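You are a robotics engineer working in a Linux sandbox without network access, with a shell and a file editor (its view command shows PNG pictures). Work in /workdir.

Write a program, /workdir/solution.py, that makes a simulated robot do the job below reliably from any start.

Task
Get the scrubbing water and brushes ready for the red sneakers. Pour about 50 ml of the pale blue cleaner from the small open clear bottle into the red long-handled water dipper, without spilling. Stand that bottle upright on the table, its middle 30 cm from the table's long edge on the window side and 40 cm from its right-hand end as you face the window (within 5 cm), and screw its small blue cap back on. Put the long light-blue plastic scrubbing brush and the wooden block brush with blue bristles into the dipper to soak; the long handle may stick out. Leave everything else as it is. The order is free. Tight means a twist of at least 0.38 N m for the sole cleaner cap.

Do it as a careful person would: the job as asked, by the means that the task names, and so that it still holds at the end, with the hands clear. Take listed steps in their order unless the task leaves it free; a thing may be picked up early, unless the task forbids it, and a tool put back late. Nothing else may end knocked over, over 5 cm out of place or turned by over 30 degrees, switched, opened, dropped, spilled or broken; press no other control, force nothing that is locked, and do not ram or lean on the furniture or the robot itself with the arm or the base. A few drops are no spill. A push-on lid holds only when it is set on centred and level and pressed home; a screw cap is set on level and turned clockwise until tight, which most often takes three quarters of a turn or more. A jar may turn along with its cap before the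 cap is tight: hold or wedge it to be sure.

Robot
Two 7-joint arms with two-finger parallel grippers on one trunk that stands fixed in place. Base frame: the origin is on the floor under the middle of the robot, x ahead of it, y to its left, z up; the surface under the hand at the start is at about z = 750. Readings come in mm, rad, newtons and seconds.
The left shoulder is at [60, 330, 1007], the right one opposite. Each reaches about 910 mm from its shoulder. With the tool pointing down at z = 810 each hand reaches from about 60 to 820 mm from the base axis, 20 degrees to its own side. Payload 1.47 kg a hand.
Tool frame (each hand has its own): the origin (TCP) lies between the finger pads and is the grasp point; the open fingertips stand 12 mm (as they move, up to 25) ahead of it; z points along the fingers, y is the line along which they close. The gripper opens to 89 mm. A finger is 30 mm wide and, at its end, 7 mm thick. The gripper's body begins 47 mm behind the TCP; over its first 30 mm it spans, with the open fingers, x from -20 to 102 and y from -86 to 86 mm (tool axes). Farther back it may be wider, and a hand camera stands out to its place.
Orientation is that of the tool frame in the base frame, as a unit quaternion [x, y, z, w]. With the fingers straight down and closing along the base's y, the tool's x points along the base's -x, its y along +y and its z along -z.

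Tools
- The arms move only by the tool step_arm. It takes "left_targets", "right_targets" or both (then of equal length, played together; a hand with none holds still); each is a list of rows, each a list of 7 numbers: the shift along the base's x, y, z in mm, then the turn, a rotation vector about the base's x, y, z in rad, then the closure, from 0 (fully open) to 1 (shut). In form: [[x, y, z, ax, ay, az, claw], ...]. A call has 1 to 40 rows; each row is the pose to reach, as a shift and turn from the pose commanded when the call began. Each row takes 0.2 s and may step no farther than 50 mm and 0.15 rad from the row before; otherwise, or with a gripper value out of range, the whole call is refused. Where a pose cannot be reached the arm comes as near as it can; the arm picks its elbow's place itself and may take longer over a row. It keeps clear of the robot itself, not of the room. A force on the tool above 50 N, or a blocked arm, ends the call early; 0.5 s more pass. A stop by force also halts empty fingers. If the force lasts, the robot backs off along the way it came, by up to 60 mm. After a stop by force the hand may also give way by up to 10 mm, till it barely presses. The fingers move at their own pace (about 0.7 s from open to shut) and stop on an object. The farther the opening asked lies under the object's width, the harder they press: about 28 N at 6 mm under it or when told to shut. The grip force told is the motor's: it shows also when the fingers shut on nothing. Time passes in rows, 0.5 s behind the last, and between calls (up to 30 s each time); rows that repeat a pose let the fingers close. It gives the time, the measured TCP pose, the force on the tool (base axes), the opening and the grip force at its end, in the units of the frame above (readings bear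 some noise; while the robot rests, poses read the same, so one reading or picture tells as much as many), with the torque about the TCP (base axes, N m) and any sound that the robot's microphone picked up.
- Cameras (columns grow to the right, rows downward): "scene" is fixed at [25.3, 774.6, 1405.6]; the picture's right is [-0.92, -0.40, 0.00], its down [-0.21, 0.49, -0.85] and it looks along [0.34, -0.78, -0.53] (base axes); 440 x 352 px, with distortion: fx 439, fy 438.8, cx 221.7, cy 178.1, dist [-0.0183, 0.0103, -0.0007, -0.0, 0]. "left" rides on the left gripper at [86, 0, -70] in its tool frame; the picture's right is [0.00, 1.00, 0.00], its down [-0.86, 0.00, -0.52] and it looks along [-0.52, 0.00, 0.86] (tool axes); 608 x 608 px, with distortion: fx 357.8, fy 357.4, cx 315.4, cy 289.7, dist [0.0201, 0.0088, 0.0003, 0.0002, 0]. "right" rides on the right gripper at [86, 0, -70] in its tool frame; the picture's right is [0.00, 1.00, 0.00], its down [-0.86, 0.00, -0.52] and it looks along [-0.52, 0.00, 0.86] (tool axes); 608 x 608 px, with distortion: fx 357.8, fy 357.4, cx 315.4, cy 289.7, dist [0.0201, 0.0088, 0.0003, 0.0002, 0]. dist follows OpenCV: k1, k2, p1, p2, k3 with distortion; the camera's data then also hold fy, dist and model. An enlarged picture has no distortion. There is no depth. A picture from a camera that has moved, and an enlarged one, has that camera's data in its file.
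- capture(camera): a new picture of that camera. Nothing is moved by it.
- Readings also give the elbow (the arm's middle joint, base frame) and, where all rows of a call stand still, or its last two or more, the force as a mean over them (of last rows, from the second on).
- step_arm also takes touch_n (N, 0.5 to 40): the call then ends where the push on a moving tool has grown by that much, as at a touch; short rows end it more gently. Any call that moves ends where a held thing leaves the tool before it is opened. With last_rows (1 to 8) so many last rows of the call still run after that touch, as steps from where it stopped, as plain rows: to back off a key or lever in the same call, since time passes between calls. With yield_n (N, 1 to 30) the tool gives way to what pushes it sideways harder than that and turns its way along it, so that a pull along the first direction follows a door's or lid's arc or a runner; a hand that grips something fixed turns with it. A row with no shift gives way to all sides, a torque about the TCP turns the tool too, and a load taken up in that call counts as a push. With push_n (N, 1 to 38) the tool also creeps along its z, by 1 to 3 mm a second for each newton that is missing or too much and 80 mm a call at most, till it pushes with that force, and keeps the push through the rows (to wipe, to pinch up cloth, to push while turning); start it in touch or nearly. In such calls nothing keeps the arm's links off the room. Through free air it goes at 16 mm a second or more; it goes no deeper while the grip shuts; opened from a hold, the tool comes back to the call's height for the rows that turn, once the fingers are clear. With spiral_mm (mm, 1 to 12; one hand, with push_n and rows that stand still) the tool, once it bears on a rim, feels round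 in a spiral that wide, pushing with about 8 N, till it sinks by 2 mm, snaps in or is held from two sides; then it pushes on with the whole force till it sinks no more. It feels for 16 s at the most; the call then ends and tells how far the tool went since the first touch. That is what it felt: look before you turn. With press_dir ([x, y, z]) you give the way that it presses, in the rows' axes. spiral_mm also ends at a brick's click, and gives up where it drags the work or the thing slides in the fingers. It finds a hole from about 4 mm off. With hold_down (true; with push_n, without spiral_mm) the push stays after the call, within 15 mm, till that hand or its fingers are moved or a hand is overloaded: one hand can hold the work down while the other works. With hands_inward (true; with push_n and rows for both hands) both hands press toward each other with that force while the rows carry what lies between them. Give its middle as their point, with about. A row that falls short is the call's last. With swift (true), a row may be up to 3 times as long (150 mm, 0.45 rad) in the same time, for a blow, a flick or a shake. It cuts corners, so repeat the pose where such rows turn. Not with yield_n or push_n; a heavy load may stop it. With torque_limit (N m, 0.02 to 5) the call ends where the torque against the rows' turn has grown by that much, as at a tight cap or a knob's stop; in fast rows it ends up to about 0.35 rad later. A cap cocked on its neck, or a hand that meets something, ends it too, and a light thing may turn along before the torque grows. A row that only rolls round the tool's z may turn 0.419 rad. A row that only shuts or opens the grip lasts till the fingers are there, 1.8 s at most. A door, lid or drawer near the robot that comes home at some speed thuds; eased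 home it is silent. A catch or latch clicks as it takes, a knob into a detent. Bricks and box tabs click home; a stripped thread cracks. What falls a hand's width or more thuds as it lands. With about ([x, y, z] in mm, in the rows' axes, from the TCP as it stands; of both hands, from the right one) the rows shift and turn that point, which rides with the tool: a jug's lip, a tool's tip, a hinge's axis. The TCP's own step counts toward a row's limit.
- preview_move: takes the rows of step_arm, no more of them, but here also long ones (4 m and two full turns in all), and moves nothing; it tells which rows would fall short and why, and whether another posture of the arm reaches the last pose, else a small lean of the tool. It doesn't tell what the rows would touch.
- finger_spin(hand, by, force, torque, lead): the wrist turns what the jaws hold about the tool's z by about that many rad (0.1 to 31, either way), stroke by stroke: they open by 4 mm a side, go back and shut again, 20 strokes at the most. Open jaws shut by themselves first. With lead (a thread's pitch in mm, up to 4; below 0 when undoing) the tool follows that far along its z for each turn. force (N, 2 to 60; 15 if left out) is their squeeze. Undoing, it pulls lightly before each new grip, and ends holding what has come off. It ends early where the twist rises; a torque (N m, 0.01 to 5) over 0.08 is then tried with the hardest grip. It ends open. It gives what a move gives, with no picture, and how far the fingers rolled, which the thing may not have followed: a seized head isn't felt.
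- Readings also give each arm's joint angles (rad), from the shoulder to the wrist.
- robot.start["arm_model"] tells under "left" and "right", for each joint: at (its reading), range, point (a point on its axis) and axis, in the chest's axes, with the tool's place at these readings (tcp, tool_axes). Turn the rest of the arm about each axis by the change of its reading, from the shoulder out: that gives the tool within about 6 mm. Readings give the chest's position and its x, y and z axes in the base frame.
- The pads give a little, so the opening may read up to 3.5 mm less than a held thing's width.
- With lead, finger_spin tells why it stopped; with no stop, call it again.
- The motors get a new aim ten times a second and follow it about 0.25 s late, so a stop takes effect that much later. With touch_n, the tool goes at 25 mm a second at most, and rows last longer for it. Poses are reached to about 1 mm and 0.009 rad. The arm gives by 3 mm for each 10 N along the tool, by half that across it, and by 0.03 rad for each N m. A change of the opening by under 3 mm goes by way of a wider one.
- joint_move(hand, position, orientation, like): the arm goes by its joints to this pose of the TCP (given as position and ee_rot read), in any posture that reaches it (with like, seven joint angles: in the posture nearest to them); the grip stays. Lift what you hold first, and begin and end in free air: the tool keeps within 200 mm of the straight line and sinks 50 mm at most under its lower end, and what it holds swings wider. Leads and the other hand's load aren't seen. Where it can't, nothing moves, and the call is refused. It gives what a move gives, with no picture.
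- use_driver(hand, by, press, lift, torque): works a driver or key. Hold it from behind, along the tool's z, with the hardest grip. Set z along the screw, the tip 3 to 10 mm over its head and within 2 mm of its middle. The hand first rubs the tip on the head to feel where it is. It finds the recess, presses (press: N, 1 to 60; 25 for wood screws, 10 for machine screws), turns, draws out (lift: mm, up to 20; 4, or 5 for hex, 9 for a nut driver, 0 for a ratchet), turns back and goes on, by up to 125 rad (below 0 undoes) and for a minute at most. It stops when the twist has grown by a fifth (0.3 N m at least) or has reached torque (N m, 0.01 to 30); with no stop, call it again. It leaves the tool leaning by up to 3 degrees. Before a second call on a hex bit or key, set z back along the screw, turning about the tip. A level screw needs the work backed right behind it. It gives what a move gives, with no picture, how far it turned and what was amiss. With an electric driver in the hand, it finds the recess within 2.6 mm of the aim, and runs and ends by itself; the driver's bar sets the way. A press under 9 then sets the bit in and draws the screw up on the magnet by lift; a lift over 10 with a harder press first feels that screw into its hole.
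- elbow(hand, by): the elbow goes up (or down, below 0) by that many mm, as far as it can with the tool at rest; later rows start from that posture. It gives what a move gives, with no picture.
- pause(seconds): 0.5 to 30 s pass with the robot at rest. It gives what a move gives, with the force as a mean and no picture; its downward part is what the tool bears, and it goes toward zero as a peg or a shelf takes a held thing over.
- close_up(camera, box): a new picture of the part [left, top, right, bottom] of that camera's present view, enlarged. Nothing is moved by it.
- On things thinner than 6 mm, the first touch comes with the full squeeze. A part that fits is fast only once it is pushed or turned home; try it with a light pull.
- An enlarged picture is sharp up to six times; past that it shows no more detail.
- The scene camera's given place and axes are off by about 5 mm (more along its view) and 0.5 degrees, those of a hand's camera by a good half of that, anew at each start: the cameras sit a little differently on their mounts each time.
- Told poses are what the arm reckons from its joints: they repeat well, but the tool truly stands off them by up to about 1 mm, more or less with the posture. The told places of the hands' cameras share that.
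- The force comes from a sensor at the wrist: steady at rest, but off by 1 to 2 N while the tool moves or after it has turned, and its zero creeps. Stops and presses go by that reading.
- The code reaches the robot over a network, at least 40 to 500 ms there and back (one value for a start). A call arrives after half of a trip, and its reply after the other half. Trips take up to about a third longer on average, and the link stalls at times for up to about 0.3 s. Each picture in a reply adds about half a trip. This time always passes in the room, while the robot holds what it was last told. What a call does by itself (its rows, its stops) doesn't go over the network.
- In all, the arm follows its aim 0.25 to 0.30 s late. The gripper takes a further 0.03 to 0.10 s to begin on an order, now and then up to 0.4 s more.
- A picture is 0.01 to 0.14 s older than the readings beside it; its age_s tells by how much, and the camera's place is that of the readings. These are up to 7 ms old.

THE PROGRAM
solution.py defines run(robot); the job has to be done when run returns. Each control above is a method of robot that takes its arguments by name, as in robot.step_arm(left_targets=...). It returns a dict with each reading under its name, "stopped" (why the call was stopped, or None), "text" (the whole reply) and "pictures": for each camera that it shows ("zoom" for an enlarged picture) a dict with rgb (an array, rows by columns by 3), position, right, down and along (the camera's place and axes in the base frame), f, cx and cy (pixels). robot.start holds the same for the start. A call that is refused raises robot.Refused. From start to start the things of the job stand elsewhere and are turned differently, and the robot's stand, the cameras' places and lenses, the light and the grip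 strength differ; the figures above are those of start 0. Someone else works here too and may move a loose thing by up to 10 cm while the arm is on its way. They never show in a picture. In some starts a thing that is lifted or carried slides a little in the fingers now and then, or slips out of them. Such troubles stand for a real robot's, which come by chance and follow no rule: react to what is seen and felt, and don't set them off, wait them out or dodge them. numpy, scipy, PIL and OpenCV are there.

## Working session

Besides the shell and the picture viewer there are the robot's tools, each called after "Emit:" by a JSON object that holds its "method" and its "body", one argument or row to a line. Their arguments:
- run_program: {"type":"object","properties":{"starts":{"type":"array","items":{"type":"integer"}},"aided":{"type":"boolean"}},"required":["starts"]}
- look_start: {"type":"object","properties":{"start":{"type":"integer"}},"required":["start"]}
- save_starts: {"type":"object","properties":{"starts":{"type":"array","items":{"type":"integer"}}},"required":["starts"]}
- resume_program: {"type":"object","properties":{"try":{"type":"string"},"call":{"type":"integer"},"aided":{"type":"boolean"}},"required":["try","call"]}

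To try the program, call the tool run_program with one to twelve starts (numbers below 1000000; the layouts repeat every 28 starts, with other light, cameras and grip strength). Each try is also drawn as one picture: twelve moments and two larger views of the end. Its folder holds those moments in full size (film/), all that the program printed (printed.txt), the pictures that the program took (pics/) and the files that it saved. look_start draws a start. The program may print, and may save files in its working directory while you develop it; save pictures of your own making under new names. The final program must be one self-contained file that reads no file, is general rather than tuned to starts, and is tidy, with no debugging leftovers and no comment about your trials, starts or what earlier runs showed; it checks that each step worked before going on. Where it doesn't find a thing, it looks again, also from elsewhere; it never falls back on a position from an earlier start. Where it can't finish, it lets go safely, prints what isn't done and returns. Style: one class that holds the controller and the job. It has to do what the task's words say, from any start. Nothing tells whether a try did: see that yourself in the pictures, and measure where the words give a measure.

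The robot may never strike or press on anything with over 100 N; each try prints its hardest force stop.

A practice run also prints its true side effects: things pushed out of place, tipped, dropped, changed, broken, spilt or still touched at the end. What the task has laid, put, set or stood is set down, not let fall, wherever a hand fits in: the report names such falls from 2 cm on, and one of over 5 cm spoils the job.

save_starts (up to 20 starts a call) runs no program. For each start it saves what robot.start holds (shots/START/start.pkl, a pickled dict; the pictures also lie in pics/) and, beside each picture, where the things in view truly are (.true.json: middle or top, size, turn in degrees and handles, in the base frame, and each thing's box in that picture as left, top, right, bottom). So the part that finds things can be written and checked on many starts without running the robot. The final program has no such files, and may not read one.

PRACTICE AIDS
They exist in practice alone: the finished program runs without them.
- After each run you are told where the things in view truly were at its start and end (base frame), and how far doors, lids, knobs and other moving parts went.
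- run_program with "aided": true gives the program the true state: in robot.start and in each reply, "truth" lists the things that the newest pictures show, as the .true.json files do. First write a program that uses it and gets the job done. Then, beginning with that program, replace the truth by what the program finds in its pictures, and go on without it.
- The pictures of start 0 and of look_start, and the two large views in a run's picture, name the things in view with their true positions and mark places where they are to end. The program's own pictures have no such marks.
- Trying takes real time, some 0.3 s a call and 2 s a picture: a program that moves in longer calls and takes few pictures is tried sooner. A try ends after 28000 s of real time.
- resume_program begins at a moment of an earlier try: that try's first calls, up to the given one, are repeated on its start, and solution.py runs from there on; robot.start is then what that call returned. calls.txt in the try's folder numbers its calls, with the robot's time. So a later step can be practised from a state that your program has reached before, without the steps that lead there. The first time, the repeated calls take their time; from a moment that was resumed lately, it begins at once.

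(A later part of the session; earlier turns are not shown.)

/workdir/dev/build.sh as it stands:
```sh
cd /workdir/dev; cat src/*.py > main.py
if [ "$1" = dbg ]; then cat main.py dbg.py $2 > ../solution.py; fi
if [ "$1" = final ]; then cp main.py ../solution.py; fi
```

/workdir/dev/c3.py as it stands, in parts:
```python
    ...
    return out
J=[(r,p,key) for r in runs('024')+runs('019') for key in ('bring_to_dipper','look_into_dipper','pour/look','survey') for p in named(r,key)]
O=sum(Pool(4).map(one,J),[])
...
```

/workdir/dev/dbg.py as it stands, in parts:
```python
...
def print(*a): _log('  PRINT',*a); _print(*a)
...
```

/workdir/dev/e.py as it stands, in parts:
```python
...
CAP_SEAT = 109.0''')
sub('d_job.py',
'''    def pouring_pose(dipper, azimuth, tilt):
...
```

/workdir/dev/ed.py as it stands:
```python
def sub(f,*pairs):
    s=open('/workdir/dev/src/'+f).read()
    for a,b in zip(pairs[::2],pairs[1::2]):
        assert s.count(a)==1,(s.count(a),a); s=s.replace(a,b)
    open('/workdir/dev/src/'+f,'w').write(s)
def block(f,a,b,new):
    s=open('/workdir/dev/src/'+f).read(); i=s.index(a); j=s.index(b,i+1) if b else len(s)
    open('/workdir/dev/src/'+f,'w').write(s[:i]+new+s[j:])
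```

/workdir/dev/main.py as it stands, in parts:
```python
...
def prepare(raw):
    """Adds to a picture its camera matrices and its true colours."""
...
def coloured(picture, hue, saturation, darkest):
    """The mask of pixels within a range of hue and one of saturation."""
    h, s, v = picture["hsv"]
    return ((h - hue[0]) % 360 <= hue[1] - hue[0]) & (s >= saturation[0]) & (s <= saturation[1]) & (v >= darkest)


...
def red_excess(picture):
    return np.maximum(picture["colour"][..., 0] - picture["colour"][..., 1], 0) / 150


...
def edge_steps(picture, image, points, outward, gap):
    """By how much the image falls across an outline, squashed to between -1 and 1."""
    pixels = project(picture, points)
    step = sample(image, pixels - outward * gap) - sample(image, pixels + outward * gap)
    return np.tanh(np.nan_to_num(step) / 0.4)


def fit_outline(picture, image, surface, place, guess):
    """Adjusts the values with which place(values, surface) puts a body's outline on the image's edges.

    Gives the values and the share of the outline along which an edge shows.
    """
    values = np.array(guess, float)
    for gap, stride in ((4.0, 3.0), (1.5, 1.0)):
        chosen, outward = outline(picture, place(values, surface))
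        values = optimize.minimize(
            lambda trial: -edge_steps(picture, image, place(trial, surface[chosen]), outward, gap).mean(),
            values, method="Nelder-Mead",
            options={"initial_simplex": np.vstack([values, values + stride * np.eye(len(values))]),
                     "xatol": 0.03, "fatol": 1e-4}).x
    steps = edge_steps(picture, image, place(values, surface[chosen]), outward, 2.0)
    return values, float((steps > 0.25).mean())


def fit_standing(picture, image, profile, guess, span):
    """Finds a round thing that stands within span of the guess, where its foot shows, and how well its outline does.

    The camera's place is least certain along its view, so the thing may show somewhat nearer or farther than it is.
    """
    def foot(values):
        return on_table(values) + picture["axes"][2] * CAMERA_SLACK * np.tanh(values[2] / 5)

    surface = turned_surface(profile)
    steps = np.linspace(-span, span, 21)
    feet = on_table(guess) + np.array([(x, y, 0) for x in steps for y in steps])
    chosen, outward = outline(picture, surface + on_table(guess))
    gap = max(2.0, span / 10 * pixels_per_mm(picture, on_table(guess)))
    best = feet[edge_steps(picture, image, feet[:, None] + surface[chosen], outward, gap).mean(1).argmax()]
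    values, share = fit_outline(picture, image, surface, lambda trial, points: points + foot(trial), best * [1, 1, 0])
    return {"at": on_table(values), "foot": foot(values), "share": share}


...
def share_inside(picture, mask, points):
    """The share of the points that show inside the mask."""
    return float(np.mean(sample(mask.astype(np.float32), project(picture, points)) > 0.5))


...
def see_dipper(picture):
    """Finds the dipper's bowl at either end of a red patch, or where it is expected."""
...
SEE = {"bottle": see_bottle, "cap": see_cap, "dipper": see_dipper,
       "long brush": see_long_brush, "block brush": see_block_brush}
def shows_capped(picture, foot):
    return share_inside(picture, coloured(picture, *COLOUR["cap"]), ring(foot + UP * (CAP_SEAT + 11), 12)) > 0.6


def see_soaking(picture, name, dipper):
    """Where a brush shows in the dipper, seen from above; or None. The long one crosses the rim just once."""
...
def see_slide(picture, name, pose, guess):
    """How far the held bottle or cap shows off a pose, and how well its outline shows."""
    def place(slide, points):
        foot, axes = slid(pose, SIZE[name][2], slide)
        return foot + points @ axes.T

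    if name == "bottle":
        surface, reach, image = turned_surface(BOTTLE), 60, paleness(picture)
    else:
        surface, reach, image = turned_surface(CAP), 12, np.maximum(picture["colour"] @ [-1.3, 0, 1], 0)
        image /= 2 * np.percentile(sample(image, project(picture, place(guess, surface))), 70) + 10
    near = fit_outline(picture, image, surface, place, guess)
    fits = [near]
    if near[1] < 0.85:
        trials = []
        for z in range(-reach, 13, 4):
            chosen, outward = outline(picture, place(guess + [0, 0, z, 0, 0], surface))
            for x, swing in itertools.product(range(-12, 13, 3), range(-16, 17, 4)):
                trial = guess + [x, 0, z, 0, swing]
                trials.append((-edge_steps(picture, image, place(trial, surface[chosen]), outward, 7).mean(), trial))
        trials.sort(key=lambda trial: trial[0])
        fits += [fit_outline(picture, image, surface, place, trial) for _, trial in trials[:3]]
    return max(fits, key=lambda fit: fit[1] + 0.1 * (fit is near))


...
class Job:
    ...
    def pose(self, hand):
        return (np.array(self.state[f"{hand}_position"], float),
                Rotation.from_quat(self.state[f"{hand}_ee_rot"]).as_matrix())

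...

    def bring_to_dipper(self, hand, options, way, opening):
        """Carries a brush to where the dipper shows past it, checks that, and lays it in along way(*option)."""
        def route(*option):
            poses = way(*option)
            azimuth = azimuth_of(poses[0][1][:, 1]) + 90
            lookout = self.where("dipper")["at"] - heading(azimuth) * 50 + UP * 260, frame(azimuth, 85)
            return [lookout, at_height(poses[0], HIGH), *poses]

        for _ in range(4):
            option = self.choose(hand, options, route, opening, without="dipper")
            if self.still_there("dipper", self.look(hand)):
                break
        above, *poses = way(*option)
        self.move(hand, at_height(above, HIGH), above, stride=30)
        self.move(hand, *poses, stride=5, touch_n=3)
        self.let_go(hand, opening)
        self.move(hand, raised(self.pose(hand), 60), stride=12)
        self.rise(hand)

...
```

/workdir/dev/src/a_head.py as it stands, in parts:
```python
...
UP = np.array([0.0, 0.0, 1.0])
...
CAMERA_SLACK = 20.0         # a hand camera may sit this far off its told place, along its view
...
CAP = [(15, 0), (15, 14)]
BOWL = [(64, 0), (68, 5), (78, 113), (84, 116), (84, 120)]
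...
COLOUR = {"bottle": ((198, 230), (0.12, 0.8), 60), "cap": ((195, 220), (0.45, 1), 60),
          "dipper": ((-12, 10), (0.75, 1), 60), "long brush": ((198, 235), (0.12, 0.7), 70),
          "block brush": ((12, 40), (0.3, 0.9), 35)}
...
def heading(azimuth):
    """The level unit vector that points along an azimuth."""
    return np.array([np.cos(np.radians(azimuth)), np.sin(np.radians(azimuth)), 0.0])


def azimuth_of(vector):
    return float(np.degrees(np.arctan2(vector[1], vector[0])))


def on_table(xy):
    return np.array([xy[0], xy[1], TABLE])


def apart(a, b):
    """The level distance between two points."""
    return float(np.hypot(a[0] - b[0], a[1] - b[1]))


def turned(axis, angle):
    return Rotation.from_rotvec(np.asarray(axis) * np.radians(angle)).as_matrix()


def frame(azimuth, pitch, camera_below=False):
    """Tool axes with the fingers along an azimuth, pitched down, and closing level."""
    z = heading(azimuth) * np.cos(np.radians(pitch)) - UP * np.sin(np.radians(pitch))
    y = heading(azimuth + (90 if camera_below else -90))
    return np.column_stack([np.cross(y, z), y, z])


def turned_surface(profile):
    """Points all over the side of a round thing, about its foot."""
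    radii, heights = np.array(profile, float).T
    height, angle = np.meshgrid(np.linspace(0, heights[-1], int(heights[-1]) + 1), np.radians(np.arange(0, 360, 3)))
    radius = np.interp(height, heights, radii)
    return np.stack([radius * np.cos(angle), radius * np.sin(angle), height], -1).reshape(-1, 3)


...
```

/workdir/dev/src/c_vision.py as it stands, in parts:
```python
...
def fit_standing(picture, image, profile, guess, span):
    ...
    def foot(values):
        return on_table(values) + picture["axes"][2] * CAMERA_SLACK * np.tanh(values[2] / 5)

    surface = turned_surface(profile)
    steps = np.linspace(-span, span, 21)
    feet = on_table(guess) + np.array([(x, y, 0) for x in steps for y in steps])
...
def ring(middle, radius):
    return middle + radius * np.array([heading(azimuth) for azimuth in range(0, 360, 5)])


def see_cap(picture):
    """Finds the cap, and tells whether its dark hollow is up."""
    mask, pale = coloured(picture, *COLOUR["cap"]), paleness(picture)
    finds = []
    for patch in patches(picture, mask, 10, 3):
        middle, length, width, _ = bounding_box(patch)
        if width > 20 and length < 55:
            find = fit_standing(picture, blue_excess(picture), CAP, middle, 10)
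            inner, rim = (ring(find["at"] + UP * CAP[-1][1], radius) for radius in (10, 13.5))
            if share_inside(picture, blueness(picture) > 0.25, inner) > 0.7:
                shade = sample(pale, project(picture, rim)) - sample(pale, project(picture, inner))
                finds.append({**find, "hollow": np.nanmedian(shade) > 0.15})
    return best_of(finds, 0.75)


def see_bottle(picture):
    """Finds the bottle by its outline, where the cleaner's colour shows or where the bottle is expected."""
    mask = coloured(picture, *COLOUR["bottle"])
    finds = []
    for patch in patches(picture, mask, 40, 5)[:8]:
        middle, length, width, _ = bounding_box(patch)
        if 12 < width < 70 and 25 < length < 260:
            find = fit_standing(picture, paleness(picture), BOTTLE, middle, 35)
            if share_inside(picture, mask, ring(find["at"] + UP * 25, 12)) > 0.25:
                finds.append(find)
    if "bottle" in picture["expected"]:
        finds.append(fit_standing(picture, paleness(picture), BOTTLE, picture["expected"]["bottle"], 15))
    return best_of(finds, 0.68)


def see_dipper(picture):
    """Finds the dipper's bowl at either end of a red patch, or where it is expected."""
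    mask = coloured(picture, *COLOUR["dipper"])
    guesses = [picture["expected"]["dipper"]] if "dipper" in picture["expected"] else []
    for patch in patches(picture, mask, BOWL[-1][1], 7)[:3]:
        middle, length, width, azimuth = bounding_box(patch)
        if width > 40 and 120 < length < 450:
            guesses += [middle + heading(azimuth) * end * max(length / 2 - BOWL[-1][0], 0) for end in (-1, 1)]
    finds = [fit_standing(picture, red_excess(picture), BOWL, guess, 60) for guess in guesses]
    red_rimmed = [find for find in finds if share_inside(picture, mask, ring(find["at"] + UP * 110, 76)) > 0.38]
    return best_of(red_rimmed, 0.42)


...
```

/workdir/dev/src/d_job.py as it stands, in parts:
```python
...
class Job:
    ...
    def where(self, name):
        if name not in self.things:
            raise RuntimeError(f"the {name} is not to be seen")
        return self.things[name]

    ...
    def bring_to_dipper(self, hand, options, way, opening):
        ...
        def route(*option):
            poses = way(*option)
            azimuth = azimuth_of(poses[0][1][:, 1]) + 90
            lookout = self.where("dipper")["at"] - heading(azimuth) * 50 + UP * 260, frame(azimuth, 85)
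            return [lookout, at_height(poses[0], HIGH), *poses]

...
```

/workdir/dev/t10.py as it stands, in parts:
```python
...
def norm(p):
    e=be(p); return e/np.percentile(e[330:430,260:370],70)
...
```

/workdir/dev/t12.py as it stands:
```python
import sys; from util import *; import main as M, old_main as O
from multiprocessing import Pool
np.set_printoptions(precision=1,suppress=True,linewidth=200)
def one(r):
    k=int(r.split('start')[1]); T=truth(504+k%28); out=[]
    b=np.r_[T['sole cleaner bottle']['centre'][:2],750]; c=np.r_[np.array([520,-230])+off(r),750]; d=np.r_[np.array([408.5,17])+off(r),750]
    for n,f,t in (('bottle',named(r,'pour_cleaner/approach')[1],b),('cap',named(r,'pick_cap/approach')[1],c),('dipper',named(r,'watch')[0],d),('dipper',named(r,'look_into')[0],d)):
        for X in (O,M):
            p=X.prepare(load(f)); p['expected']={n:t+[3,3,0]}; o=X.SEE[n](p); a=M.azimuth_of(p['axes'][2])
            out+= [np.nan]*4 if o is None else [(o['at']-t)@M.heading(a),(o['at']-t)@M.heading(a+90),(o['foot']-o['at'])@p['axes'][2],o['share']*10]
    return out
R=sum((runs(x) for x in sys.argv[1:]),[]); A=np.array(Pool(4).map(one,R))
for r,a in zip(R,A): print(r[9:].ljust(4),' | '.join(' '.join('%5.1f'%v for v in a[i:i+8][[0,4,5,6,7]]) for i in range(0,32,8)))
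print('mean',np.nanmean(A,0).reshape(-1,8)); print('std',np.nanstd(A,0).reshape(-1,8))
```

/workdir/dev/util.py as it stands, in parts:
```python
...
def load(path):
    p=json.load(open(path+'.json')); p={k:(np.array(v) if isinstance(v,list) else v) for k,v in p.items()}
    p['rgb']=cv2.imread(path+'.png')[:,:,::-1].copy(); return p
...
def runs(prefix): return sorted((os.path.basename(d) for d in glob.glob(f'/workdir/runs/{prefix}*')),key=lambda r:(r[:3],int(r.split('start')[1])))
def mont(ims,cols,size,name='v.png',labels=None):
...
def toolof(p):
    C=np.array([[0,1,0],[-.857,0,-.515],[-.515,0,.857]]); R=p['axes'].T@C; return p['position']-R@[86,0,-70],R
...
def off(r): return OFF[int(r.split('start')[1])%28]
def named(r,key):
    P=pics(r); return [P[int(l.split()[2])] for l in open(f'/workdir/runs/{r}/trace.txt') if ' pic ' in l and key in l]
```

```bash
cd /workdir/dev; cat > t15.py <<'E'
import sys; from util import *; import main as M, old_main as O
from multiprocessing import Pool
def one(r):
    out=[]; n=0
    for f in named(r,'survey')[:6]+named(r,'watch')+named(r,'bring_to')+named(r,'pour/look'):
        p=M.prepare(load(f))
        for name in ('bottle','cap','dipper'):
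            a,b=O.SEE[name](p),M.SEE[name](p); n+=b is not None
            if (a is None)!=(b is None) or (a and M.apart(a['at'],b['at'])>12):
                out.append(f"{r[4:]} {f[-9:]} {name} old {a and ((a['at'][:2]-off(r)).round(),round(a['share'],2))} new {b and ((b['at'][:2]-off(r)).round(),round(b['share'],2))}".replace('array',''))
    return out,n
R=sum((runs(x) for x in sys.argv[1:]),[]); X=Pool(2).map(one,R); print('\n'.join(sum((x[0] for x in X),[]))); print(sum(x[1] for x in X))
E
time python3 t15.py 029 031
```

```text
start14 /011_left cap old (([ 520., -225.]), 1.0) new None
start14 /014_left cap old (([ 523., -233.]), 1.0) new None
start14 /016_left cap old (([ 521., -236.]), 1.0) new None
start14 /019_left cap old (([ 519., -236.]), 1.0) new None
start103 /012_left cap old (([ 517., -232.]), 1.0) new None
start103 /015_left cap old (([ 523., -230.]), 1.0) new None
start103 /017_left cap old (([ 525., -234.]), 1.0) new None
start103 /020_left cap old (([ 525., -235.]), 1.0) new None
start105 /011_left cap old (([ 518., -233.]), 1.0) new None
start105 /014_left cap old (([ 522., -232.]), 1.0) new None
start105 /016_left cap old (([ 524., -235.]), 1.0) new None
start105 /019_left cap old (([ 524., -235.]), 1.0) new None
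start112 008_right cap old (([ 523., -234.]), 1.0) new None
start112 /011_left cap old (([ 523., -224.]), 1.0) new None
start112 /014_left cap old (([ 523., -225.]), 1.0) new None
start112 /016_left cap old (([ 520., -222.]), 1.0) new None
start112 /019_left cap old (([ 519., -224.]), 1.0) new None
start113 /011_left cap old (([ 523., -230.]), 1.0) new None
start113 /014_left bottle old (([ 558., -139.]), 1.0) new (([ 555., -153.]), 1.0)
start113 /014_left cap old (([ 518., -232.]), 1.0) new None
start113 /016_left cap old (([ 519., -232.]), 1.0) new None
start113 /019_left cap old (([ 520., -230.]), 1.0) new None
start114 008_right bottle old None new (([ 642., -127.]), 0.69)
start114 008_right cap old (([ 522., -234.]), 1.0) new None
start114 /011_left cap old (([ 517., -227.]), 1.0) new None
start114 /014_left cap old (([ 522., -233.]), 1.0) new None
start114 /016_left cap old (([ 519., -233.]), 1.0) new None
start114 /019_left cap old (([ 517., -234.]), 1.0) new None
start114 /041_left cap old (([ 518., -234.]), 1.0) new None
start115 003_right dipper old None new (([404.,  19.]), 0.58)
start115 /011_left cap old (([ 513., -228.]), 1.0) new None
start115 /014_left cap old (([ 527., -229.]), 1.0) new None
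start115 /016_left cap old (([ 527., -235.]), 1.0) new None
start115 /019_left cap old (([ 525., -239.]), 1.0) new None
start116 009_right cap old (([ 514., -232.]), 1.0) new None
start116 /012_left cap old (([ 518., -229.]), 1.0) new None
start116 /015_left cap old (([ 525., -231.]), 1.0) new None
start116 /017_left cap old (([ 524., -232.]), 1.0) new None
start116 /020_left cap old (([ 522., -234.]), 1.0) new None
start117 009_right cap old (([ 516., -227.]), 1.0) new None
start117 /012_left cap old (([ 525., -234.]), 1.0) new None
start117 /015_left cap old (([ 516., -233.]), 1.0) new None
start117 /017_left bottle old (([414., 260.]), 0.9) new None
start117 /017_left cap old (([ 518., -231.]), 1.0) new None
start117 /020_left cap old (([ 518., -226.]), 1.0) new None
start118 007_right cap old (([ 525., -230.]), 1.0) new (([ 618., -157.]), 1.0)
start118 009_right cap old (([ 525., -229.]), 1.0) new None
start118 /020_left cap old (([ 519., -227.]), 1.0) new None
start120 006_right cap old (([ 524., -230.]), 1.0) new None
start120 008_right cap old (([ 526., -231.]), 1.0) new None
start120 /019_left cap old (([ 517., -229.]), 1.0) new None
start120 /055_left cap old (([ 518., -229.]), 1.0) new None
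start121 009_right cap old (([ 525., -234.]), 0.88) new None
start121 /012_left cap old (([ 521., -229.]), 1.0) new None
start121 /015_left cap old (([ 521., -233.]), 1.0) new None
start121 /017_left cap old (([ 519., -232.]), 1.0) new None
start121 /020_left cap old (([ 518., -232.]), 1.0) new None
start122 /011_left cap old (([ 522., -228.]), 1.0) new None
start122 /013_left cap old (([ 517., -234.]), 1.0) new None
start122 /016_left cap old (([ 516., -232.]), 1.0) new None
start122 /019_left cap old (([ 515., -229.]), 1.0) new None
start123 007_right cap old (([ 519., -229.]), 1.0) new (([ 649., -114.]), 1.0)
start123 009_right cap old (([ 517., -227.]), 1.0) new None
start123 /015_left cap old (([ 524., -225.]), 1.0) new None
start123 /017_left cap old (([ 524., -225.]), 1.0) new None
start123 /020_left cap old (([ 525., -231.]), 1.0) new None
start123 /038_left cap old (([ 525., -231.]), 1.0) new None
start124 /012_left cap old (([ 514., -238.]), 1.0) new None
start124 /015_left dipper old (([408.,  18.]), 0.62) new None
start124 /020_left cap old (([ 526., -236.]), 1.0) new None
start124 /039_left cap old (([ 525., -236.]), 1.0) new None
start124 /042_left cap old (([ 525., -236.]), 1.0) new None
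start125 009_right cap old (([ 518., -236.]), 1.0) new None
start125 /012_left cap old (([ 518., -227.]), 1.0) new None
start125 /015_left cap old (([ 521., -227.]), 1.0) new None
start125 /017_left cap old (([ 520., -228.]), 1.0) new None
start125 /020_left cap old (([ 520., -230.]), 1.0) new None
start126 /011_left cap old (([ 518., -231.]), 1.0) new None
start126 /014_left cap old (([ 519., -233.]), 1.0) new None
start126 /016_left cap old (([ 520., -235.]), 1.0) new None
start126 /019_left cap old (([ 519., -235.]), 1.0) new None
start127 007_right cap old (([ 520., -228.]), 1.0) new None
start127 009_right cap old (([ 521., -226.]), 1.0) new None
start127 /012_left bottle old (([ 702., -160.]), 0.88) new None
start127 /020_left cap old (([ 522., -231.]), 1.0) new None
start127 /180_left dipper old (([409.,  14.]), 0.56) new None
start127 /038_left cap old (([ 523., -231.]), 1.0) new None
start128 /011_left cap old (([ 519., -235.]), 1.0) new None
start128 /014_left cap old (([ 518., -231.]), 1.0) new None
start128 /019_left cap old (([ 521., -232.]), 1.0) new None
start129 /011_left cap old (([ 513., -233.]), 1.0) new None
start129 /014_left cap old (([ 521., -234.]), 1.0) new None
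start129 /019_left cap old (([ 523., -241.]), 1.0) new None
start130 008_right cap old (([ 524., -228.]), 0.97) new None
start130 /011_left cap old (([ 521., -234.]), 1.0) new None
start130 /014_left cap old (([ 518., -225.]), 1.0) new None
start130 /019_left cap old (([ 523., -226.]), 1.0) new None
start131 /011_left cap old (([ 515., -238.]), 1.0) new None
start131 /013_left cap old (([ 525., -231.]), 1.0) new None
start131 /016_left cap old (([ 528., -236.]), 1.0) new None
start131 /018_left cap old (([ 528., -240.]), 1.0) new None
start131 /038_left cap old (([ 448., -223.]), 0.75) new None
584
real	2m2.443s
user	3m14.340s
sys	0m1.341s
```

```bash
cd /workdir/dev; python3 - <<'E'
from ed import *
sub('c_vision.py','picture["axes"][2] * CAMERA_SLACK * np.tanh(values[2] / 5)\n\n    surface = turned_surface(profile)\n','view / np.linalg.norm(view) * CAMERA_SLACK * np.tanh(values[2] / 5)\n\n    surface = turned_surface(profile)\n    view = on_table(guess) + surface.mean(0) - picture["position"]\n',
'ring(find["at"] + UP * CAP[-1][1]','ring(find["foot"] + UP * CAP[-1][1]','ring(find["at"] + UP * 25','ring(find["foot"] + UP * 25','ring(find["at"] + UP * 110','ring(find["foot"] + UP * 110')
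E
sh build.sh; python3 t15.py 029 031 | tail -40; python3 t12.py 024 029 031 | tail -8; python3 t13.py 024 029 030 031 | awk '$17^2+$16^2>0.3 || /mean|std/ || $11<72'
```

```text
start105 /016_left bottle old (([ 610., -104.]), 1.0) new None
start112 006_right dipper old None new (([411.,  15.]), 0.58)
start113 006_right dipper old None new (([406.,  20.]), 0.53)
start114 008_right bottle old None new (([ 641., -139.]), 0.69)
start114 /037_left cap old None new (([ 521., -233.]), 0.82)
start115 003_right dipper old None new (([405.,  17.]), 0.57)
start115 /016_left bottle old None new (([ 625., -154.]), 0.68)
start117 /017_left bottle old (([414., 260.]), 0.9) new None
start117 /042_left cap old None new (([ 461., -151.]), 0.99)
start120 /014_left dipper old (([401.,  16.]), 0.67) new None
start121 007_right dipper old None new (([410.,  12.]), 0.57)
start122 /040_left cap old None new (([ 435., -189.]), 0.82)
start123 /015_left dipper old None new (([412.,  19.]), 0.53)
start126 006_right dipper old None new (([401.,  18.]), 0.54)
start127 /015_left cap old None new (([ 519., -232.]), 0.76)
start127 /015_left dipper old (([405.,  14.]), 0.67) new None
start127 /180_left dipper old (([409.,  14.]), 0.56) new None
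start130 006_right dipper old None new (([411.,  20.]), 0.6)
687
mean [[ 0.7  0.3  0.3  9.1  0.4  0.3  0.4  9.1]
 [-0.4 -0.4  0.  10.  -0.5 -0.4  3.5 10. ]
 [ 4.1 -1.  -1.4  9.6  4.6 -1.  -1.   9.6]
 [-1.   0.8 -1.3  9.6 -1.1  0.8 -1.4  9.6]]
std [[3.2 1.9 2.  0.6 2.8 1.9 4.1 0.6]
 [2.4 1.9 0.  0.  2.5 1.9 4.1 0. ]
 [2.7 2.2 3.9 0.1 3.1 2.2 3.8 0.1]
 [2.8 2.3 3.5 0.1 2.8 2.3 3.7 0.1]]
105   73.5   8.8  30.5  10.0  59.6  -0.0  -0.0  10.0 |  71.8   8.2  30.5  10.0  57.1  -0.0  -0.1  10.0 |   0.0
107   73.5   9.3  37.2  10.0  50.2  -0.0   0.0  10.0 |  73.5   9.3  37.2  10.0  50.2  -0.6   1.5  10.0 |   0.0
112   72.8   8.2  32.0  10.0  56.4  -0.0   0.0  10.0 |  73.0   8.2  32.0  10.0  56.8   0.6  -1.4  10.0 |   2.0
106   73.0   9.2  37.5  10.0  49.2   0.0  -0.0  10.0 |  71.5   8.6  37.5  10.0  47.1  -0.1   0.2  10.0 |   0.0
120   73.5  10.0  39.2  10.0  47.4  -0.0   0.0   9.7 |  73.5  10.0  39.2  10.0  47.4  -0.3   0.6   9.9 |   0.0
130   72.2   9.4  36.8   9.9  49.2  -0.0   0.0  10.0 |  72.2   9.4  36.8  10.0  49.2  -0.5   0.7  10.0 |   0.0
mean [73.   9.1 37.   9.9 49.9 -0.  -0.   9.7 73.   9.1 37.1 10.  49.7 -0.   0.   9.7  0.2]
std [0.8 0.6 2.2 0.5 3.2 0.  0.  0.4 0.6 0.6 2.  0.1 2.6 0.2 0.4 0.4 0.5]
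```

```bash
cd /workdir/dev; cat > t16.py <<'E'
import sys; from util import *; import main as M, old_main as O
from multiprocessing import Pool
def one(r):
    s=r[9:].ljust(4); d=np.r_[np.array([408.5,17])+off(r),750]; rng=np.random.default_rng(1)
    for f in named(r,'bring_to')+named(r,'pour/look')[-1:]+named(r,'look_into')[-1:]:
        p=M.prepare(load(f)); L=[]
        for i in range(3):
            p['expected']={'dipper':d+rng.normal(0,4,3)*[1,1,0]}; o=M.see_dipper(p)
            L.append([M.apart(o['at'],d),o['share'],M.share_inside(p,M.coloured(p,*M.COLOUR['dipper']),M.ring(o['foot']+M.UP*110,76))] if o else [99,0,0])
        L=np.array(L); s+=' | %2.0f %.2f %.2f'%(L[:,0].max(),L[:,1].min(),L[:,2].min())
    return s
R=sum((runs(x) for x in sys.argv[1:]),[]); print('\n'.join(Pool(2).map(one,R)))
mont([load('/workdir/runs/031_start127/pics/180_left')['rgb'],load('/workdir/runs/029_start105/pics/016_left')['rgb']],2,450)
E
python3 t16.py 024 029 031
```

```text
100  |  3 0.62 0.81 |  1 0.65 0.69 |  3 0.96 0.88 |  1 0.90 0.96
101  |  4 0.67 0.81 |  4 0.64 0.68 |  8 0.96 0.78 |  4 0.93 0.94
102  |  4 0.75 0.89 |  4 0.67 0.67 |  3 0.90 0.89 |  2 0.90 0.94
103  |  3 0.69 0.88 |  3 0.62 0.67 |  7 0.96 0.85 |  5 0.90 0.94
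104  |  3 0.62 0.81 |  3 0.61 0.67 |  4 0.97 0.88 |  3 0.93 0.94
105  |  3 0.62 0.81 |  3 0.64 0.82 |  3 0.68 0.88 |  4 0.64 0.67 |  4 0.64 0.67 |  6 0.96 0.82 |  4 0.90 0.96
106  |  7 0.67 0.88 |  5 0.57 0.51 | 10 0.96 0.81 |  7 0.90 0.94
107  |  4 0.72 0.89 |  4 0.57 0.61 |  9 0.96 0.74 |  8 0.89 0.94
108  |  5 0.64 0.81 |  3 0.62 0.68 |  7 0.96 0.89 |  6 0.93 0.96
109  |  3 0.71 0.89 |  3 0.60 0.50 |  5 0.96 0.78 |  3 0.90 0.94
110  |  3 0.74 0.88 |  3 0.65 0.68 |  4 0.96 0.74 |  3 0.90 0.94
111  |  3 0.67 0.88 |  3 0.65 0.69 |  1 0.96 0.93 |  3 0.92 0.94
14   |  2 0.65 0.82 |  2 0.64 0.68 |  6 0.94 0.76 |  4 0.90 0.94
103  |  3 0.68 0.89 |  3 0.58 0.61 |  6 0.96 0.76 |  5 0.90 0.94
105  |  3 0.64 0.82 |  3 0.62 0.68 |  6 0.96 0.88 |  3 0.92 0.94
112  |  4 0.78 0.89 |  3 0.61 0.58 |  1 0.96 0.89 |  2 0.92 0.94
113  |  2 0.64 0.81 |  2 0.64 0.69 |  2 0.96 0.85 |  1 0.92 0.94
114  |  5 0.69 0.82 |  5 0.65 0.68 |  8 0.96 0.88 |  6 0.92 0.94
115  |  4 0.69 0.81 |  5 0.67 0.68 | 11 0.97 0.71 |  7 0.92 0.94
116  |  3 0.74 0.89 |  1 0.67 0.68 |  7 0.96 0.78 |  4 0.93 0.94
117  |  3 0.64 0.81 |  2 0.64 0.68 |  0 0.92 0.88 |  2 0.92 0.94
118  |  4 0.72 0.88 |  4 0.60 0.54 |  0 0.96 0.90 |  1 0.90 0.94
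120  |  3 0.65 0.79 |  4 0.56 0.50 |  1 0.96 0.90 |  2 0.90 0.94
121  |  5 0.74 0.86 |  4 0.64 0.62 |  5 0.96 0.83 |  6 0.92 0.94
122  |  3 0.67 0.81 |  3 0.64 0.68 |  4 0.96 0.83 |  4 0.92 0.94
123  |  3 0.74 0.88 |  3 0.60 0.53 |  7 1.00 0.94 |  5 0.92 0.94
124  |  6 0.64 0.81 |  2 0.58 0.50 |  8 0.79 0.56 |  5 0.92 0.96
125  |  2 0.69 0.82 |  2 0.65 0.67 |  4 0.96 0.78 |  1 0.92 0.96
126  |  1 0.65 0.81 |  2 0.58 0.60 |  5 0.96 0.86 |  3 0.92 0.94
127  |  2 0.64 0.81 | 99 0.00 0.00 |  3 1.00 0.90 |  1 0.92 0.94
128  |  3 0.61 0.81 |  3 0.64 0.57 |  4 0.96 0.89 |  2 0.90 0.94
129  |  5 0.62 0.81 |  5 0.64 0.71 |  8 0.96 0.85 |  4 0.93 0.94
130  |  3 0.62 0.81 |  7 0.57 0.58 |  2 0.96 0.81 |  4 0.92 0.94
131  |  5 0.62 0.81 |  6 0.62 0.68 | 11 0.96 0.81 |  6 0.93 0.96
```

View /workdir/dev/v.png

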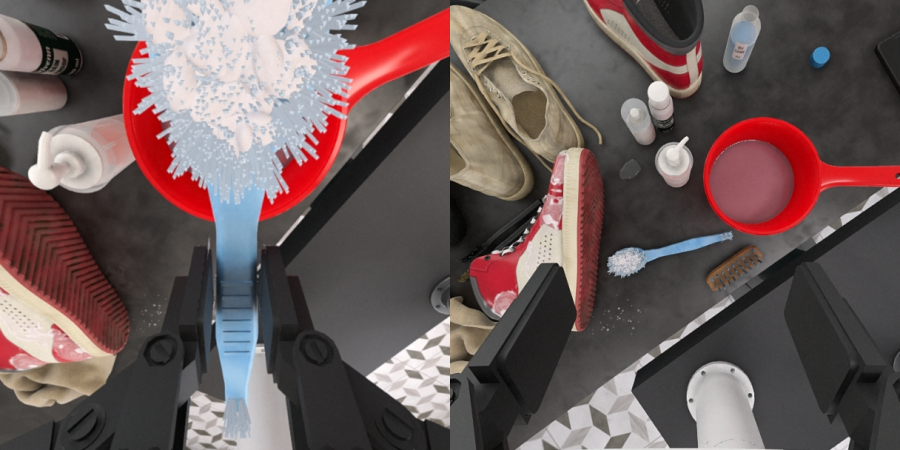

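```bash
cd /workdir/dev; python3 - <<'E'
from ed import *
sub('c_vision.py','''    guesses = [picture["expected"]["dipper"]] if "dipper" in picture["expected"] else []
''','''    guesses = [(picture["expected"]["dipper"], span) for span in (15, 60) if "dipper" in picture["expected"]]
''','''[middle + heading(azimuth) * end * max(length / 2 - BOWL[-1][0], 0) for end in (-1, 1)]''','''[(middle + heading(azimuth) * end * max(length / 2 - BOWL[-1][0], 0), 60) for end in (-1, 1)]''',
'BOWL, guess, 60) for guess in guesses]','BOWL, guess, span) for guess, span in guesses]')
E
sh build.sh dbg; python3 t16.py 031; awk 'length>120{print FILENAME": "FNR": "$0}' src/*.py
```

```text
120  |  3 0.65 0.79 |  2 0.57 0.50 |  1 0.96 0.90 |  2 0.90 0.94
121  |  5 0.74 0.86 |  4 0.64 0.62 |  5 0.96 0.83 |  6 0.92 0.94
122  |  3 0.67 0.81 |  3 0.64 0.68 |  4 0.96 0.83 |  4 0.92 0.94
123  |  3 0.74 0.88 |  3 0.60 0.53 |  7 1.00 0.94 |  5 0.92 0.94
124  |  6 0.64 0.81 |  2 0.58 0.50 |  8 0.79 0.56 |  5 0.92 0.96
125  |  3 0.69 0.82 |  2 0.65 0.67 |  4 0.96 0.78 |  1 0.92 0.96
126  |  1 0.65 0.81 |  2 0.58 0.61 |  5 0.96 0.85 |  3 0.92 0.94
127  |  2 0.64 0.81 | 99 0.00 0.00 |  3 1.00 0.92 |  1 0.92 0.94
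128  |  3 0.61 0.81 |  3 0.64 0.57 |  4 0.96 0.89 |  2 0.90 0.94
129  |  5 0.62 0.81 |  5 0.64 0.71 |  8 0.96 0.85 |  4 0.93 0.94
130  |  3 0.62 0.81 |  5 0.57 0.60 |  2 0.96 0.81 |  4 0.92 0.94
131  |  5 0.62 0.81 |  6 0.62 0.68 | 11 0.96 0.81 |  6 0.93 0.96
```

```bash
cd /workdir/dev; python3 - <<'E'
from util import *; import main as M, old_main as O
r='031_start127'; d=np.r_[np.array([408.5,17])+off(r),750]
p=M.prepare(load('/workdir/runs/031_start127/pics/180_left')); mask=M.coloured(p,*M.COLOUR['dipper'])
for sp in (15,60):
    o=M.fit_standing(p,M.red_excess(p),M.BOWL,d,sp); print(o,[round(M.share_inside(p,mask,M.ring(o[k]+M.UP*h,rr)),2) for k in('at','foot') for h,rr in((110,76),(118,80),(120,81))])
E
```

```text
{'at': array([359.56969919, -31.73115227, 750.        ]), 'foot': array([359.66527768, -31.86982394, 751.53257061]), 'share': 0.5416666666666666} [0.38, 0.51, 0.51, 0.38, 0.51, 0.51]
{'at': array([356.40593364, -29.84814564, 750.        ]), 'foot': array([356.22094707, -29.57975472, 747.03379917]), 'share': 0.4305555555555556} [0.46, 0.5, 0.5, 0.43, 0.5, 0.5]
```

```bash
cd /workdir/dev; python3 - <<'E'
from ed import *
sub('c_vision.py','ring(find["foot"] + UP * 110, 76)','ring(find["foot"] + UP * 118, 80)')
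sub('d_job.py','''            lookout = self.where("dipper")["at"] - heading(azimuth) * 50 + UP * 260, frame(azimuth, 85)''','''            lookout = self.where("dipper")["at"] - heading(azimuth) * 35 + UP * 260, frame(azimuth, 85)''')
E
sh build.sh dbg; python3 t16.py 024 031; python3 t15.py 024 029 031 | grep dipper
```

```text
100  |  3 0.62 0.81 |  1 0.65 0.69 |  3 0.96 0.88 |  1 0.90 0.96
101  |  4 0.67 0.81 |  4 0.64 0.68 |  8 0.96 0.78 |  4 0.93 0.94
102  |  4 0.75 0.89 |  3 0.67 0.67 |  3 0.90 0.89 |  2 0.90 0.94
103  |  3 0.69 0.88 |  3 0.62 0.67 |  7 0.96 0.86 |  4 0.90 0.94
104  |  3 0.62 0.81 |  3 0.61 0.67 |  4 0.97 0.88 |  3 0.93 0.94
105  |  3 0.62 0.81 |  3 0.64 0.82 |  3 0.68 0.88 |  4 0.64 0.67 |  4 0.64 0.67 |  6 0.96 0.82 |  4 0.90 0.96
106  |  7 0.67 0.88 |  5 0.57 0.51 | 10 0.96 0.81 |  7 0.90 0.94
107  |  5 0.72 0.89 |  4 0.57 0.61 |  9 0.96 0.74 |  8 0.89 0.94
108  |  5 0.64 0.81 |  3 0.62 0.68 |  7 0.96 0.89 |  6 0.93 0.96
109  |  3 0.71 0.89 |  3 0.60 0.50 |  5 0.96 0.79 |  3 0.90 0.94
110  |  3 0.74 0.88 |  3 0.65 0.68 |  4 0.96 0.74 |  3 0.90 0.94
111  |  3 0.67 0.88 |  3 0.65 0.69 |  1 0.96 0.93 |  3 0.92 0.94
120  |  3 0.65 0.79 |  2 0.57 0.50 |  1 0.96 0.90 |  2 0.90 0.94
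121  |  5 0.74 0.86 |  4 0.64 0.62 |  5 0.96 0.83 |  6 0.92 0.94
122  |  3 0.67 0.81 |  3 0.64 0.68 |  4 0.96 0.83 |  4 0.92 0.94
123  |  3 0.74 0.88 |  3 0.60 0.53 |  7 1.00 0.94 |  5 0.92 0.94
124  |  6 0.64 0.81 |  2 0.58 0.50 |  8 0.79 0.56 |  5 0.92 0.96
125  |  3 0.69 0.82 |  2 0.65 0.67 |  4 0.96 0.78 |  1 0.92 0.96
126  |  1 0.65 0.81 |  2 0.58 0.61 |  5 0.96 0.85 |  3 0.92 0.94
127  |  2 0.64 0.81 |  2 0.54 0.38 |  3 1.00 0.92 |  1 0.92 0.94
128  |  3 0.61 0.81 |  3 0.64 0.57 |  4 0.96 0.89 |  2 0.90 0.94
129  |  5 0.62 0.81 |  5 0.64 0.71 |  8 0.96 0.85 |  4 0.93 0.94
130  |  3 0.62 0.81 |  5 0.57 0.60 |  2 0.96 0.81 |  4 0.92 0.94
131  |  5 0.62 0.81 |  6 0.62 0.68 | 11 0.96 0.81 |  6 0.93 0.96
start104 001_right dipper old (([408.,  17.]), 0.44) new None
start106 /011_left dipper old (([411.,  11.]), 0.74) new None
start107 001_right dipper old None new (([408.,  16.]), 0.57)
start112 006_right dipper old None new (([411.,  15.]), 0.58)
start115 003_right dipper old None new (([405.,  17.]), 0.57)
start120 /014_left dipper old (([401.,  16.]), 0.67) new None
start121 007_right dipper old None new (([410.,  12.]), 0.57)
start127 /015_left dipper old (([405.,  14.]), 0.67) new None
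start128 006_right dipper old (([405.,  23.]), 0.56) new None
start130 006_right dipper old None new (([411.,  20.]), 0.6)
```

```bash
cd /workdir/dev; grep " pic " /workdir/runs/031_start128/trace.txt | awk '{print $4,$5}' | uniq -c; cat > t17.py <<'E'
# every look of a run again, with a larger camera-mount error
import sys; from util import *; import main as M
from multiprocessing import Pool
from scipy.spatial.transform import Rotation as Rot
def one(r):
    out=[]; n=0; k=int(r.split('start')[1]); rng=np.random.default_rng(k); d=np.r_[np.array([408.5,17])+off(r),750]
    for rep in range(2):
        a=rng.uniform(0,6.28); e=np.array([5*np.cos(a),5*np.sin(a),(-11,11)[rep]])
        def pic(f,err=True):
            q=load(f); A=np.array([q['right'],q['down'],q['along']])
            if err: q['position']=q['position']+e@A
            return M.prepare(q)
        def bad(f,*w): out.append(f"{r[9:]} {e.round()} {f[-9:]} {w}")
        for key,name in (('pour_cleaner/approach','bottle'),('pour_cleaner/stand_bottle/look','bottle'),('close_bottle/watch','bottle'),('place_bottle/watch','bottle'),('centre_on','bottle'),('pick_cap/approach','cap'),('lay_block_brush/approach','block brush'),('lay_long_brush/approach','long brush'),('bring_to','dipper'),('pour/look','dipper'),('look_into','dipper')):
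            last={'dipper':d} if key!='centre_on' and 'watch' not in key else last
            for i,f in enumerate(named(r,key)):
                p=pic(f,False); p['expected']=last; o=M.SEE[name](p)
                if o is None: bad(f,key,'base none'); continue
                last={name:o['at']}; p=pic(f); p['expected']={name:o['at']+rng.normal(0,3,3)*[1,1,0]}; o2=M.SEE[name](p); n+=1
                if o2 is None: bad(f,key,'none')
                elif M.apart(o['at'],o2['at'])>14: bad(f,key,round(M.apart(o['at'],o2['at'])))
                elif key=='close_bottle/watch' and M.shows_capped(p,o2['foot'])!=bool(i): bad(f,'capped',i)
                elif key=='look_into':
                    s=[bool(M.see_soaking(p,b,o2['at'])) for b in('block brush','long brush')]
                    if s[1]!=(i==3) or (i<3 and s[0]!=(i>0)): bad(f,'soak',i,s)
        for key,name in (('lift_bottle/check_seat','bottle'),('pick_cap/check_seat','cap')):
            for f in named(r,key):
                pos,R=toolof(pic(f,False)); az=M.azimuth_of(R[:,1])+90; pose=M.on_table(pos),M.turned(M.UP,az)
                s0,h0=M.see_slide(pic(f,False),name,pose,np.zeros(5)); p=pic(f); s1,h1=M.see_slide(p,name,pose,np.zeros(5)); n+=1
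                df=s1-s0; df[:3]-=(e@p['axes'])@pose[1]
                if h1<0.65 or abs(df[:3]).max()>2 or abs(df[3:]).max()>(1 if name=='bottle' else 5): bad(f,key,round(h0,2),round(h1,2),df.round(1))
    return out,n
R=[r for x in sys.argv[1:] for r in runs(x) if r!='031_start129']; X=Pool(2).map(one,R); print('\n'.join(sum((x[0] for x in X),[]))); print(sum(x[1] for x in X))
E
time python3 t17.py 029 031 | cut -c1-150 | tail -60
```

```text
      3 right attempt/survey/look
      3 left attempt/survey/look
      1 left pour_cleaner/watch/look
      2 right pour_cleaner/approach/look
      1 right lift_bottle/check_seat/look
      2 right pour/check_seat/look
      2 left pour_cleaner/pour/look
      3 right stand_bottle/check_seat/look
      1 right pour_cleaner/stand_bottle/look
      1 right close_bottle/watch/look
      2 right pick_cap/approach/look
      1 right pick_cap/check_seat/look
      2 right close_bottle/centre_on_bottle/look
      2 right seat_cap/check_seat/look
      1 right close_bottle/watch/look
      1 left soak/look_into_dipper/look
      2 left lay_block_brush/approach/look
      1 left lay_block_brush/bring_to_dipper/look
      2 left soak/look_into_dipper/look
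      2 left lay_long_brush/approach/look
      1 left lay_long_brush/bring_to_dipper/look
      1 left soak/look_into_dipper/look
      1 right place_bottle/watch/look
14 [  2.  -4. -11.] 030_right ('lift_bottle/check_seat', 0.76, 0.58, array([ 1.7,  1.2, -4.5, -0.9,  1.6]))
14 [ 2. -5. 11.] 030_right ('lift_bottle/check_seat', 0.76, 0.51, array([  0.3,   0.1, -27.5,   0. ,  -1.4]))
103 [-2. -5. 11.] 031_right ('lift_bottle/check_seat', 0.79, 0.56, array([  0.3,  -0.2, -28.6,  -0.1,  -1.9]))
112 [  4.   3. -11.] 030_right ('lift_bottle/check_seat', 0.9, 0.64, array([  0.5,  -0.1, -26.4,  -0.2,  -2. ]))
112 [ 1. -5. 11.] 030_right ('lift_bottle/check_seat', 0.9, 0.58, array([  0.5,  -0. , -26.5,  -0. ,  -2. ]))
113 [  5.   2. -11.] 030_right ('lift_bottle/check_seat', 0.9, 0.54, array([ 1.2,  1. , -2.2, -0.9,  1.1]))
113 [ 4.  2. 11.] 030_right ('lift_bottle/check_seat', 0.9, 0.51, array([-1.3,  0.9,  8.6, -1.4, -0.9]))
114 [-4. -3. 11.] 030_right ('lift_bottle/check_seat', 0.88, 0.5, array([-3.6, -2.6, 10.7,  2.2, -2.9]))
115 [-5. -0. 11.] 030_right ('lift_bottle/check_seat', 0.85, 0.35, array([-4.8, -4.2,  8.5, -1.8,  1.4]))
117 [ 4.  3. 11.] 031_right ('lift_bottle/check_seat', 0.85, 0.54, array([ 0.1, -0. , -9.5, -0.2, -0.6]))
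120 [-3. -4. 11.] 030_right ('lift_bottle/check_seat', 0.79, 0.58, array([  0.3,   0.1, -27.9,  -0.1,  -1.6]))
121 [ 5.  1. 11.] 031_right ('lift_bottle/check_seat', 0.88, 0.46, array([ 13.4,   8. , -42.6,  -7.1,  10. ]))
122 [ 4. -2. 11.] 030_right ('lift_bottle/check_seat', 0.76, 0.5, array([-1.6,  1.1, 11.4, -1.1, -0.8]))
123 [ -2.  -5. -11.] 031_right ('lift_bottle/check_seat', 0.76, 0.42, array([  2.9,  -1.8, -17. ,   1.8,   1.6]))
123 [-5.  2. 11.] 031_right ('lift_bottle/check_seat', 0.76, 0.53, array([-2.4, -1.9,  6.1,  1.5, -2.2]))
125 [  3.  -4. -11.] 031_right ('lift_bottle/check_seat', 0.78, 0.57, array([ 3.5,  2. , -8.7, -2. ,  2.9]))
125 [-5.  2. 11.] 031_right ('lift_bottle/check_seat', 0.78, 0.88, array([-0.2,  0. , -2.1,  0.1, -0.5]))
127 [  5.   2. -11.] 056_right ('pour_cleaner/stand_bottle/look', 'none')
127 [  5.   2. -11.] 031_right ('lift_bottle/check_seat', 0.75, 0.56, array([ 1.4,  1.2, -2. ,  1.5, -1.6]))
128 [ -3.  -4. -11.] 030_right ('lift_bottle/check_seat', 0.76, 0.44, array([  3. ,  -2.1, -12.4,   2.1,   2.2]))
128 [ 5. -1. 11.] 030_right ('lift_bottle/check_seat', 0.76, 0.53, array([ -0.7,  -0.5, -26.7,   1.2,  -2.9]))
130 [ -5.   1. -11.] 030_right ('lift_bottle/check_seat', 0.92, 0.46, array([  5.3,  -3.5, -15.5,   3.3,   4.5]))
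131 [ -3.  -4. -11.] 029_right ('lift_bottle/check_seat', 0.88, 0.51, array([  0.2,  -0.1, -10.9,  -0.1,  -0.8]))
1014
real	4m35.659s
user	7m16.317s
sys	0m2.091s
```

```bash
cd /workdir/dev; cp main.py old_main.py; python3 - <<'E'
from ed import *
sub('c_vision.py','def fit_outline(picture, image, surface, place, guess):','def fit_outline(picture, image, surface, place, guess, gaps):',
'''    Gives the values and the share of the outline along which an edge shows.''','''    The edges are judged across each of the gaps, in pixels, in turn. Gives the values and the share of
    the outline along which an edge shows.''',
'    for gap, stride in ((4.0, 3.0), (1.5, 1.0)):','    for gap in gaps:',
'values + stride * np.eye','values + min(0.7 * gap, 3) * np.eye',
'''    values, share = fit_outline(picture, image, surface, lambda trial, points: points + foot(trial), best * [1, 1, 0])''',
'''    values, share = fit_outline(picture, image, surface, lambda trial, points: points + foot(trial),
                                best * [1, 1, 0], gaps=(4, 1.5))''',
'near = fit_outline(picture, image, surface, place, guess)','near = fit_outline(picture, image, surface, place, guess, gaps=(4, 1.5))',
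'''            for x, swing in itertools.product(range(-12, 13, 3), range(-16, 17, 4)):
                trial = guess + [x, 0, z, 0, swing]
                trials.append((-edge_steps(picture, image, place(trial, surface[chosen]), outward, 7).mean(), trial))''',
'''            for x, y, swing in itertools.product(range(-12, 13, 3), (-4, 0, 4), range(-16, 17, 4)):
                trial = guess + [x, y, z, 0, swing]
                trials.append((-edge_steps(picture, image, place(trial, surface[chosen]), outward, 9).mean(), trial))''',
'[fit_outline(picture, image, surface, place, trial) for _, trial in trials[:3]]','[fit_outline(picture, image, surface, place, trial, gaps=(9, 4, 2.5, 1.5)) for _, trial in trials[:4]]')
E
sh build.sh dbg; cat > t18.py <<'E'
import sys,time; from util import *; import importlib; M=importlib.import_module(os.environ.get('M','main'))
from multiprocessing import Pool
def one(r):
    out=[]; n=[]; k=int(r.split('start')[1]); rng=np.random.default_rng(k)
    for key,name in (('lift_bottle/check_seat','bottle'),('pour/check_seat','bottle'),('stand_bottle/check_seat','bottle'),('pick_cap/check_seat','cap')):
        f=named(r,key)[-1 if 'stand' not in key else 0]; p0=M.prepare(load(f)); pos,R=toolof(p0); az=M.azimuth_of(R[:,1])+90; pose=pos-M.UP*(45 if name=='bottle' else 25.5),M.turned(M.UP,az)
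        s0,h0=M.see_slide(p0,name,pose,np.zeros(5))
        for rep in range(2):
            a=rng.uniform(0,6.28); e=np.array([5*np.cos(a),5*np.sin(a),(-9,9)[rep]]); p={**p0,'position':p0['position']+e@p0['axes']}
            t=time.process_time(); s1,h1=M.see_slide(p,name,pose,np.zeros(5))
            df=s1-s0; df[:3]-=(e@p['axes'])@pose[1]; n.append([time.process_time()-t,h0,h1,*abs(df)])
            if h1<0.65 or abs(df[:3]).max()>2 or abs(df[3:]).max()>(1 if name=='bottle' else 5): out.append(f"{k} {e.round()} {key} {h0:.2f} {h1:.2f} {df.round(1)}")
    return out,n
R=[r for x in sys.argv[1:] for r in runs(x) if r!='031_start129']; X=Pool(2).map(one,R); print('\n'.join(sum((x[0] for x in X),[]))); print(np.mean([x[1] for x in X],0).round(2))
E
time python3 t18.py 030 031
```

```text
122 [ 2. -4. -9.] lift_bottle/check_seat 0.75 0.61 [-0.1  0.1 -3.1  0.1 -0.4]
122 [2. 4. 9.] lift_bottle/check_seat 0.75 0.61 [0.  0.1 9.7 0.3 0.9]
123 [5. 2. 9.] lift_bottle/check_seat 0.75 0.53 [-2.2  1.3  8.6 -1.8 -1.7]
124 [-0. -5.  9.] pour/check_seat 0.74 0.56 [-0.  -0.  -4.6 -0.  -0.4]
[[0.71 0.83 0.84 0.07 0.07 0.76 0.12 0.14]
 [0.83 0.83 0.83 0.2  0.14 1.67 0.2  0.29]
 [0.7  0.87 0.88 0.05 0.03 0.29 0.04 0.1 ]
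 [0.75 0.87 0.86 0.03 0.03 0.43 0.04 0.07]
 [0.83 0.85 0.85 0.04 0.03 0.43 0.06 0.1 ]
 [0.8  0.85 0.86 0.04 0.03 0.2  0.06 0.08]
 [0.23 0.88 0.88 0.09 0.02 0.1  0.56 0.35]
 [0.13 0.88 0.9  0.07 0.02 0.09 0.39 0.34]]
real	1m7.152s
user	1m52.346s
sys	0m0.397s
```

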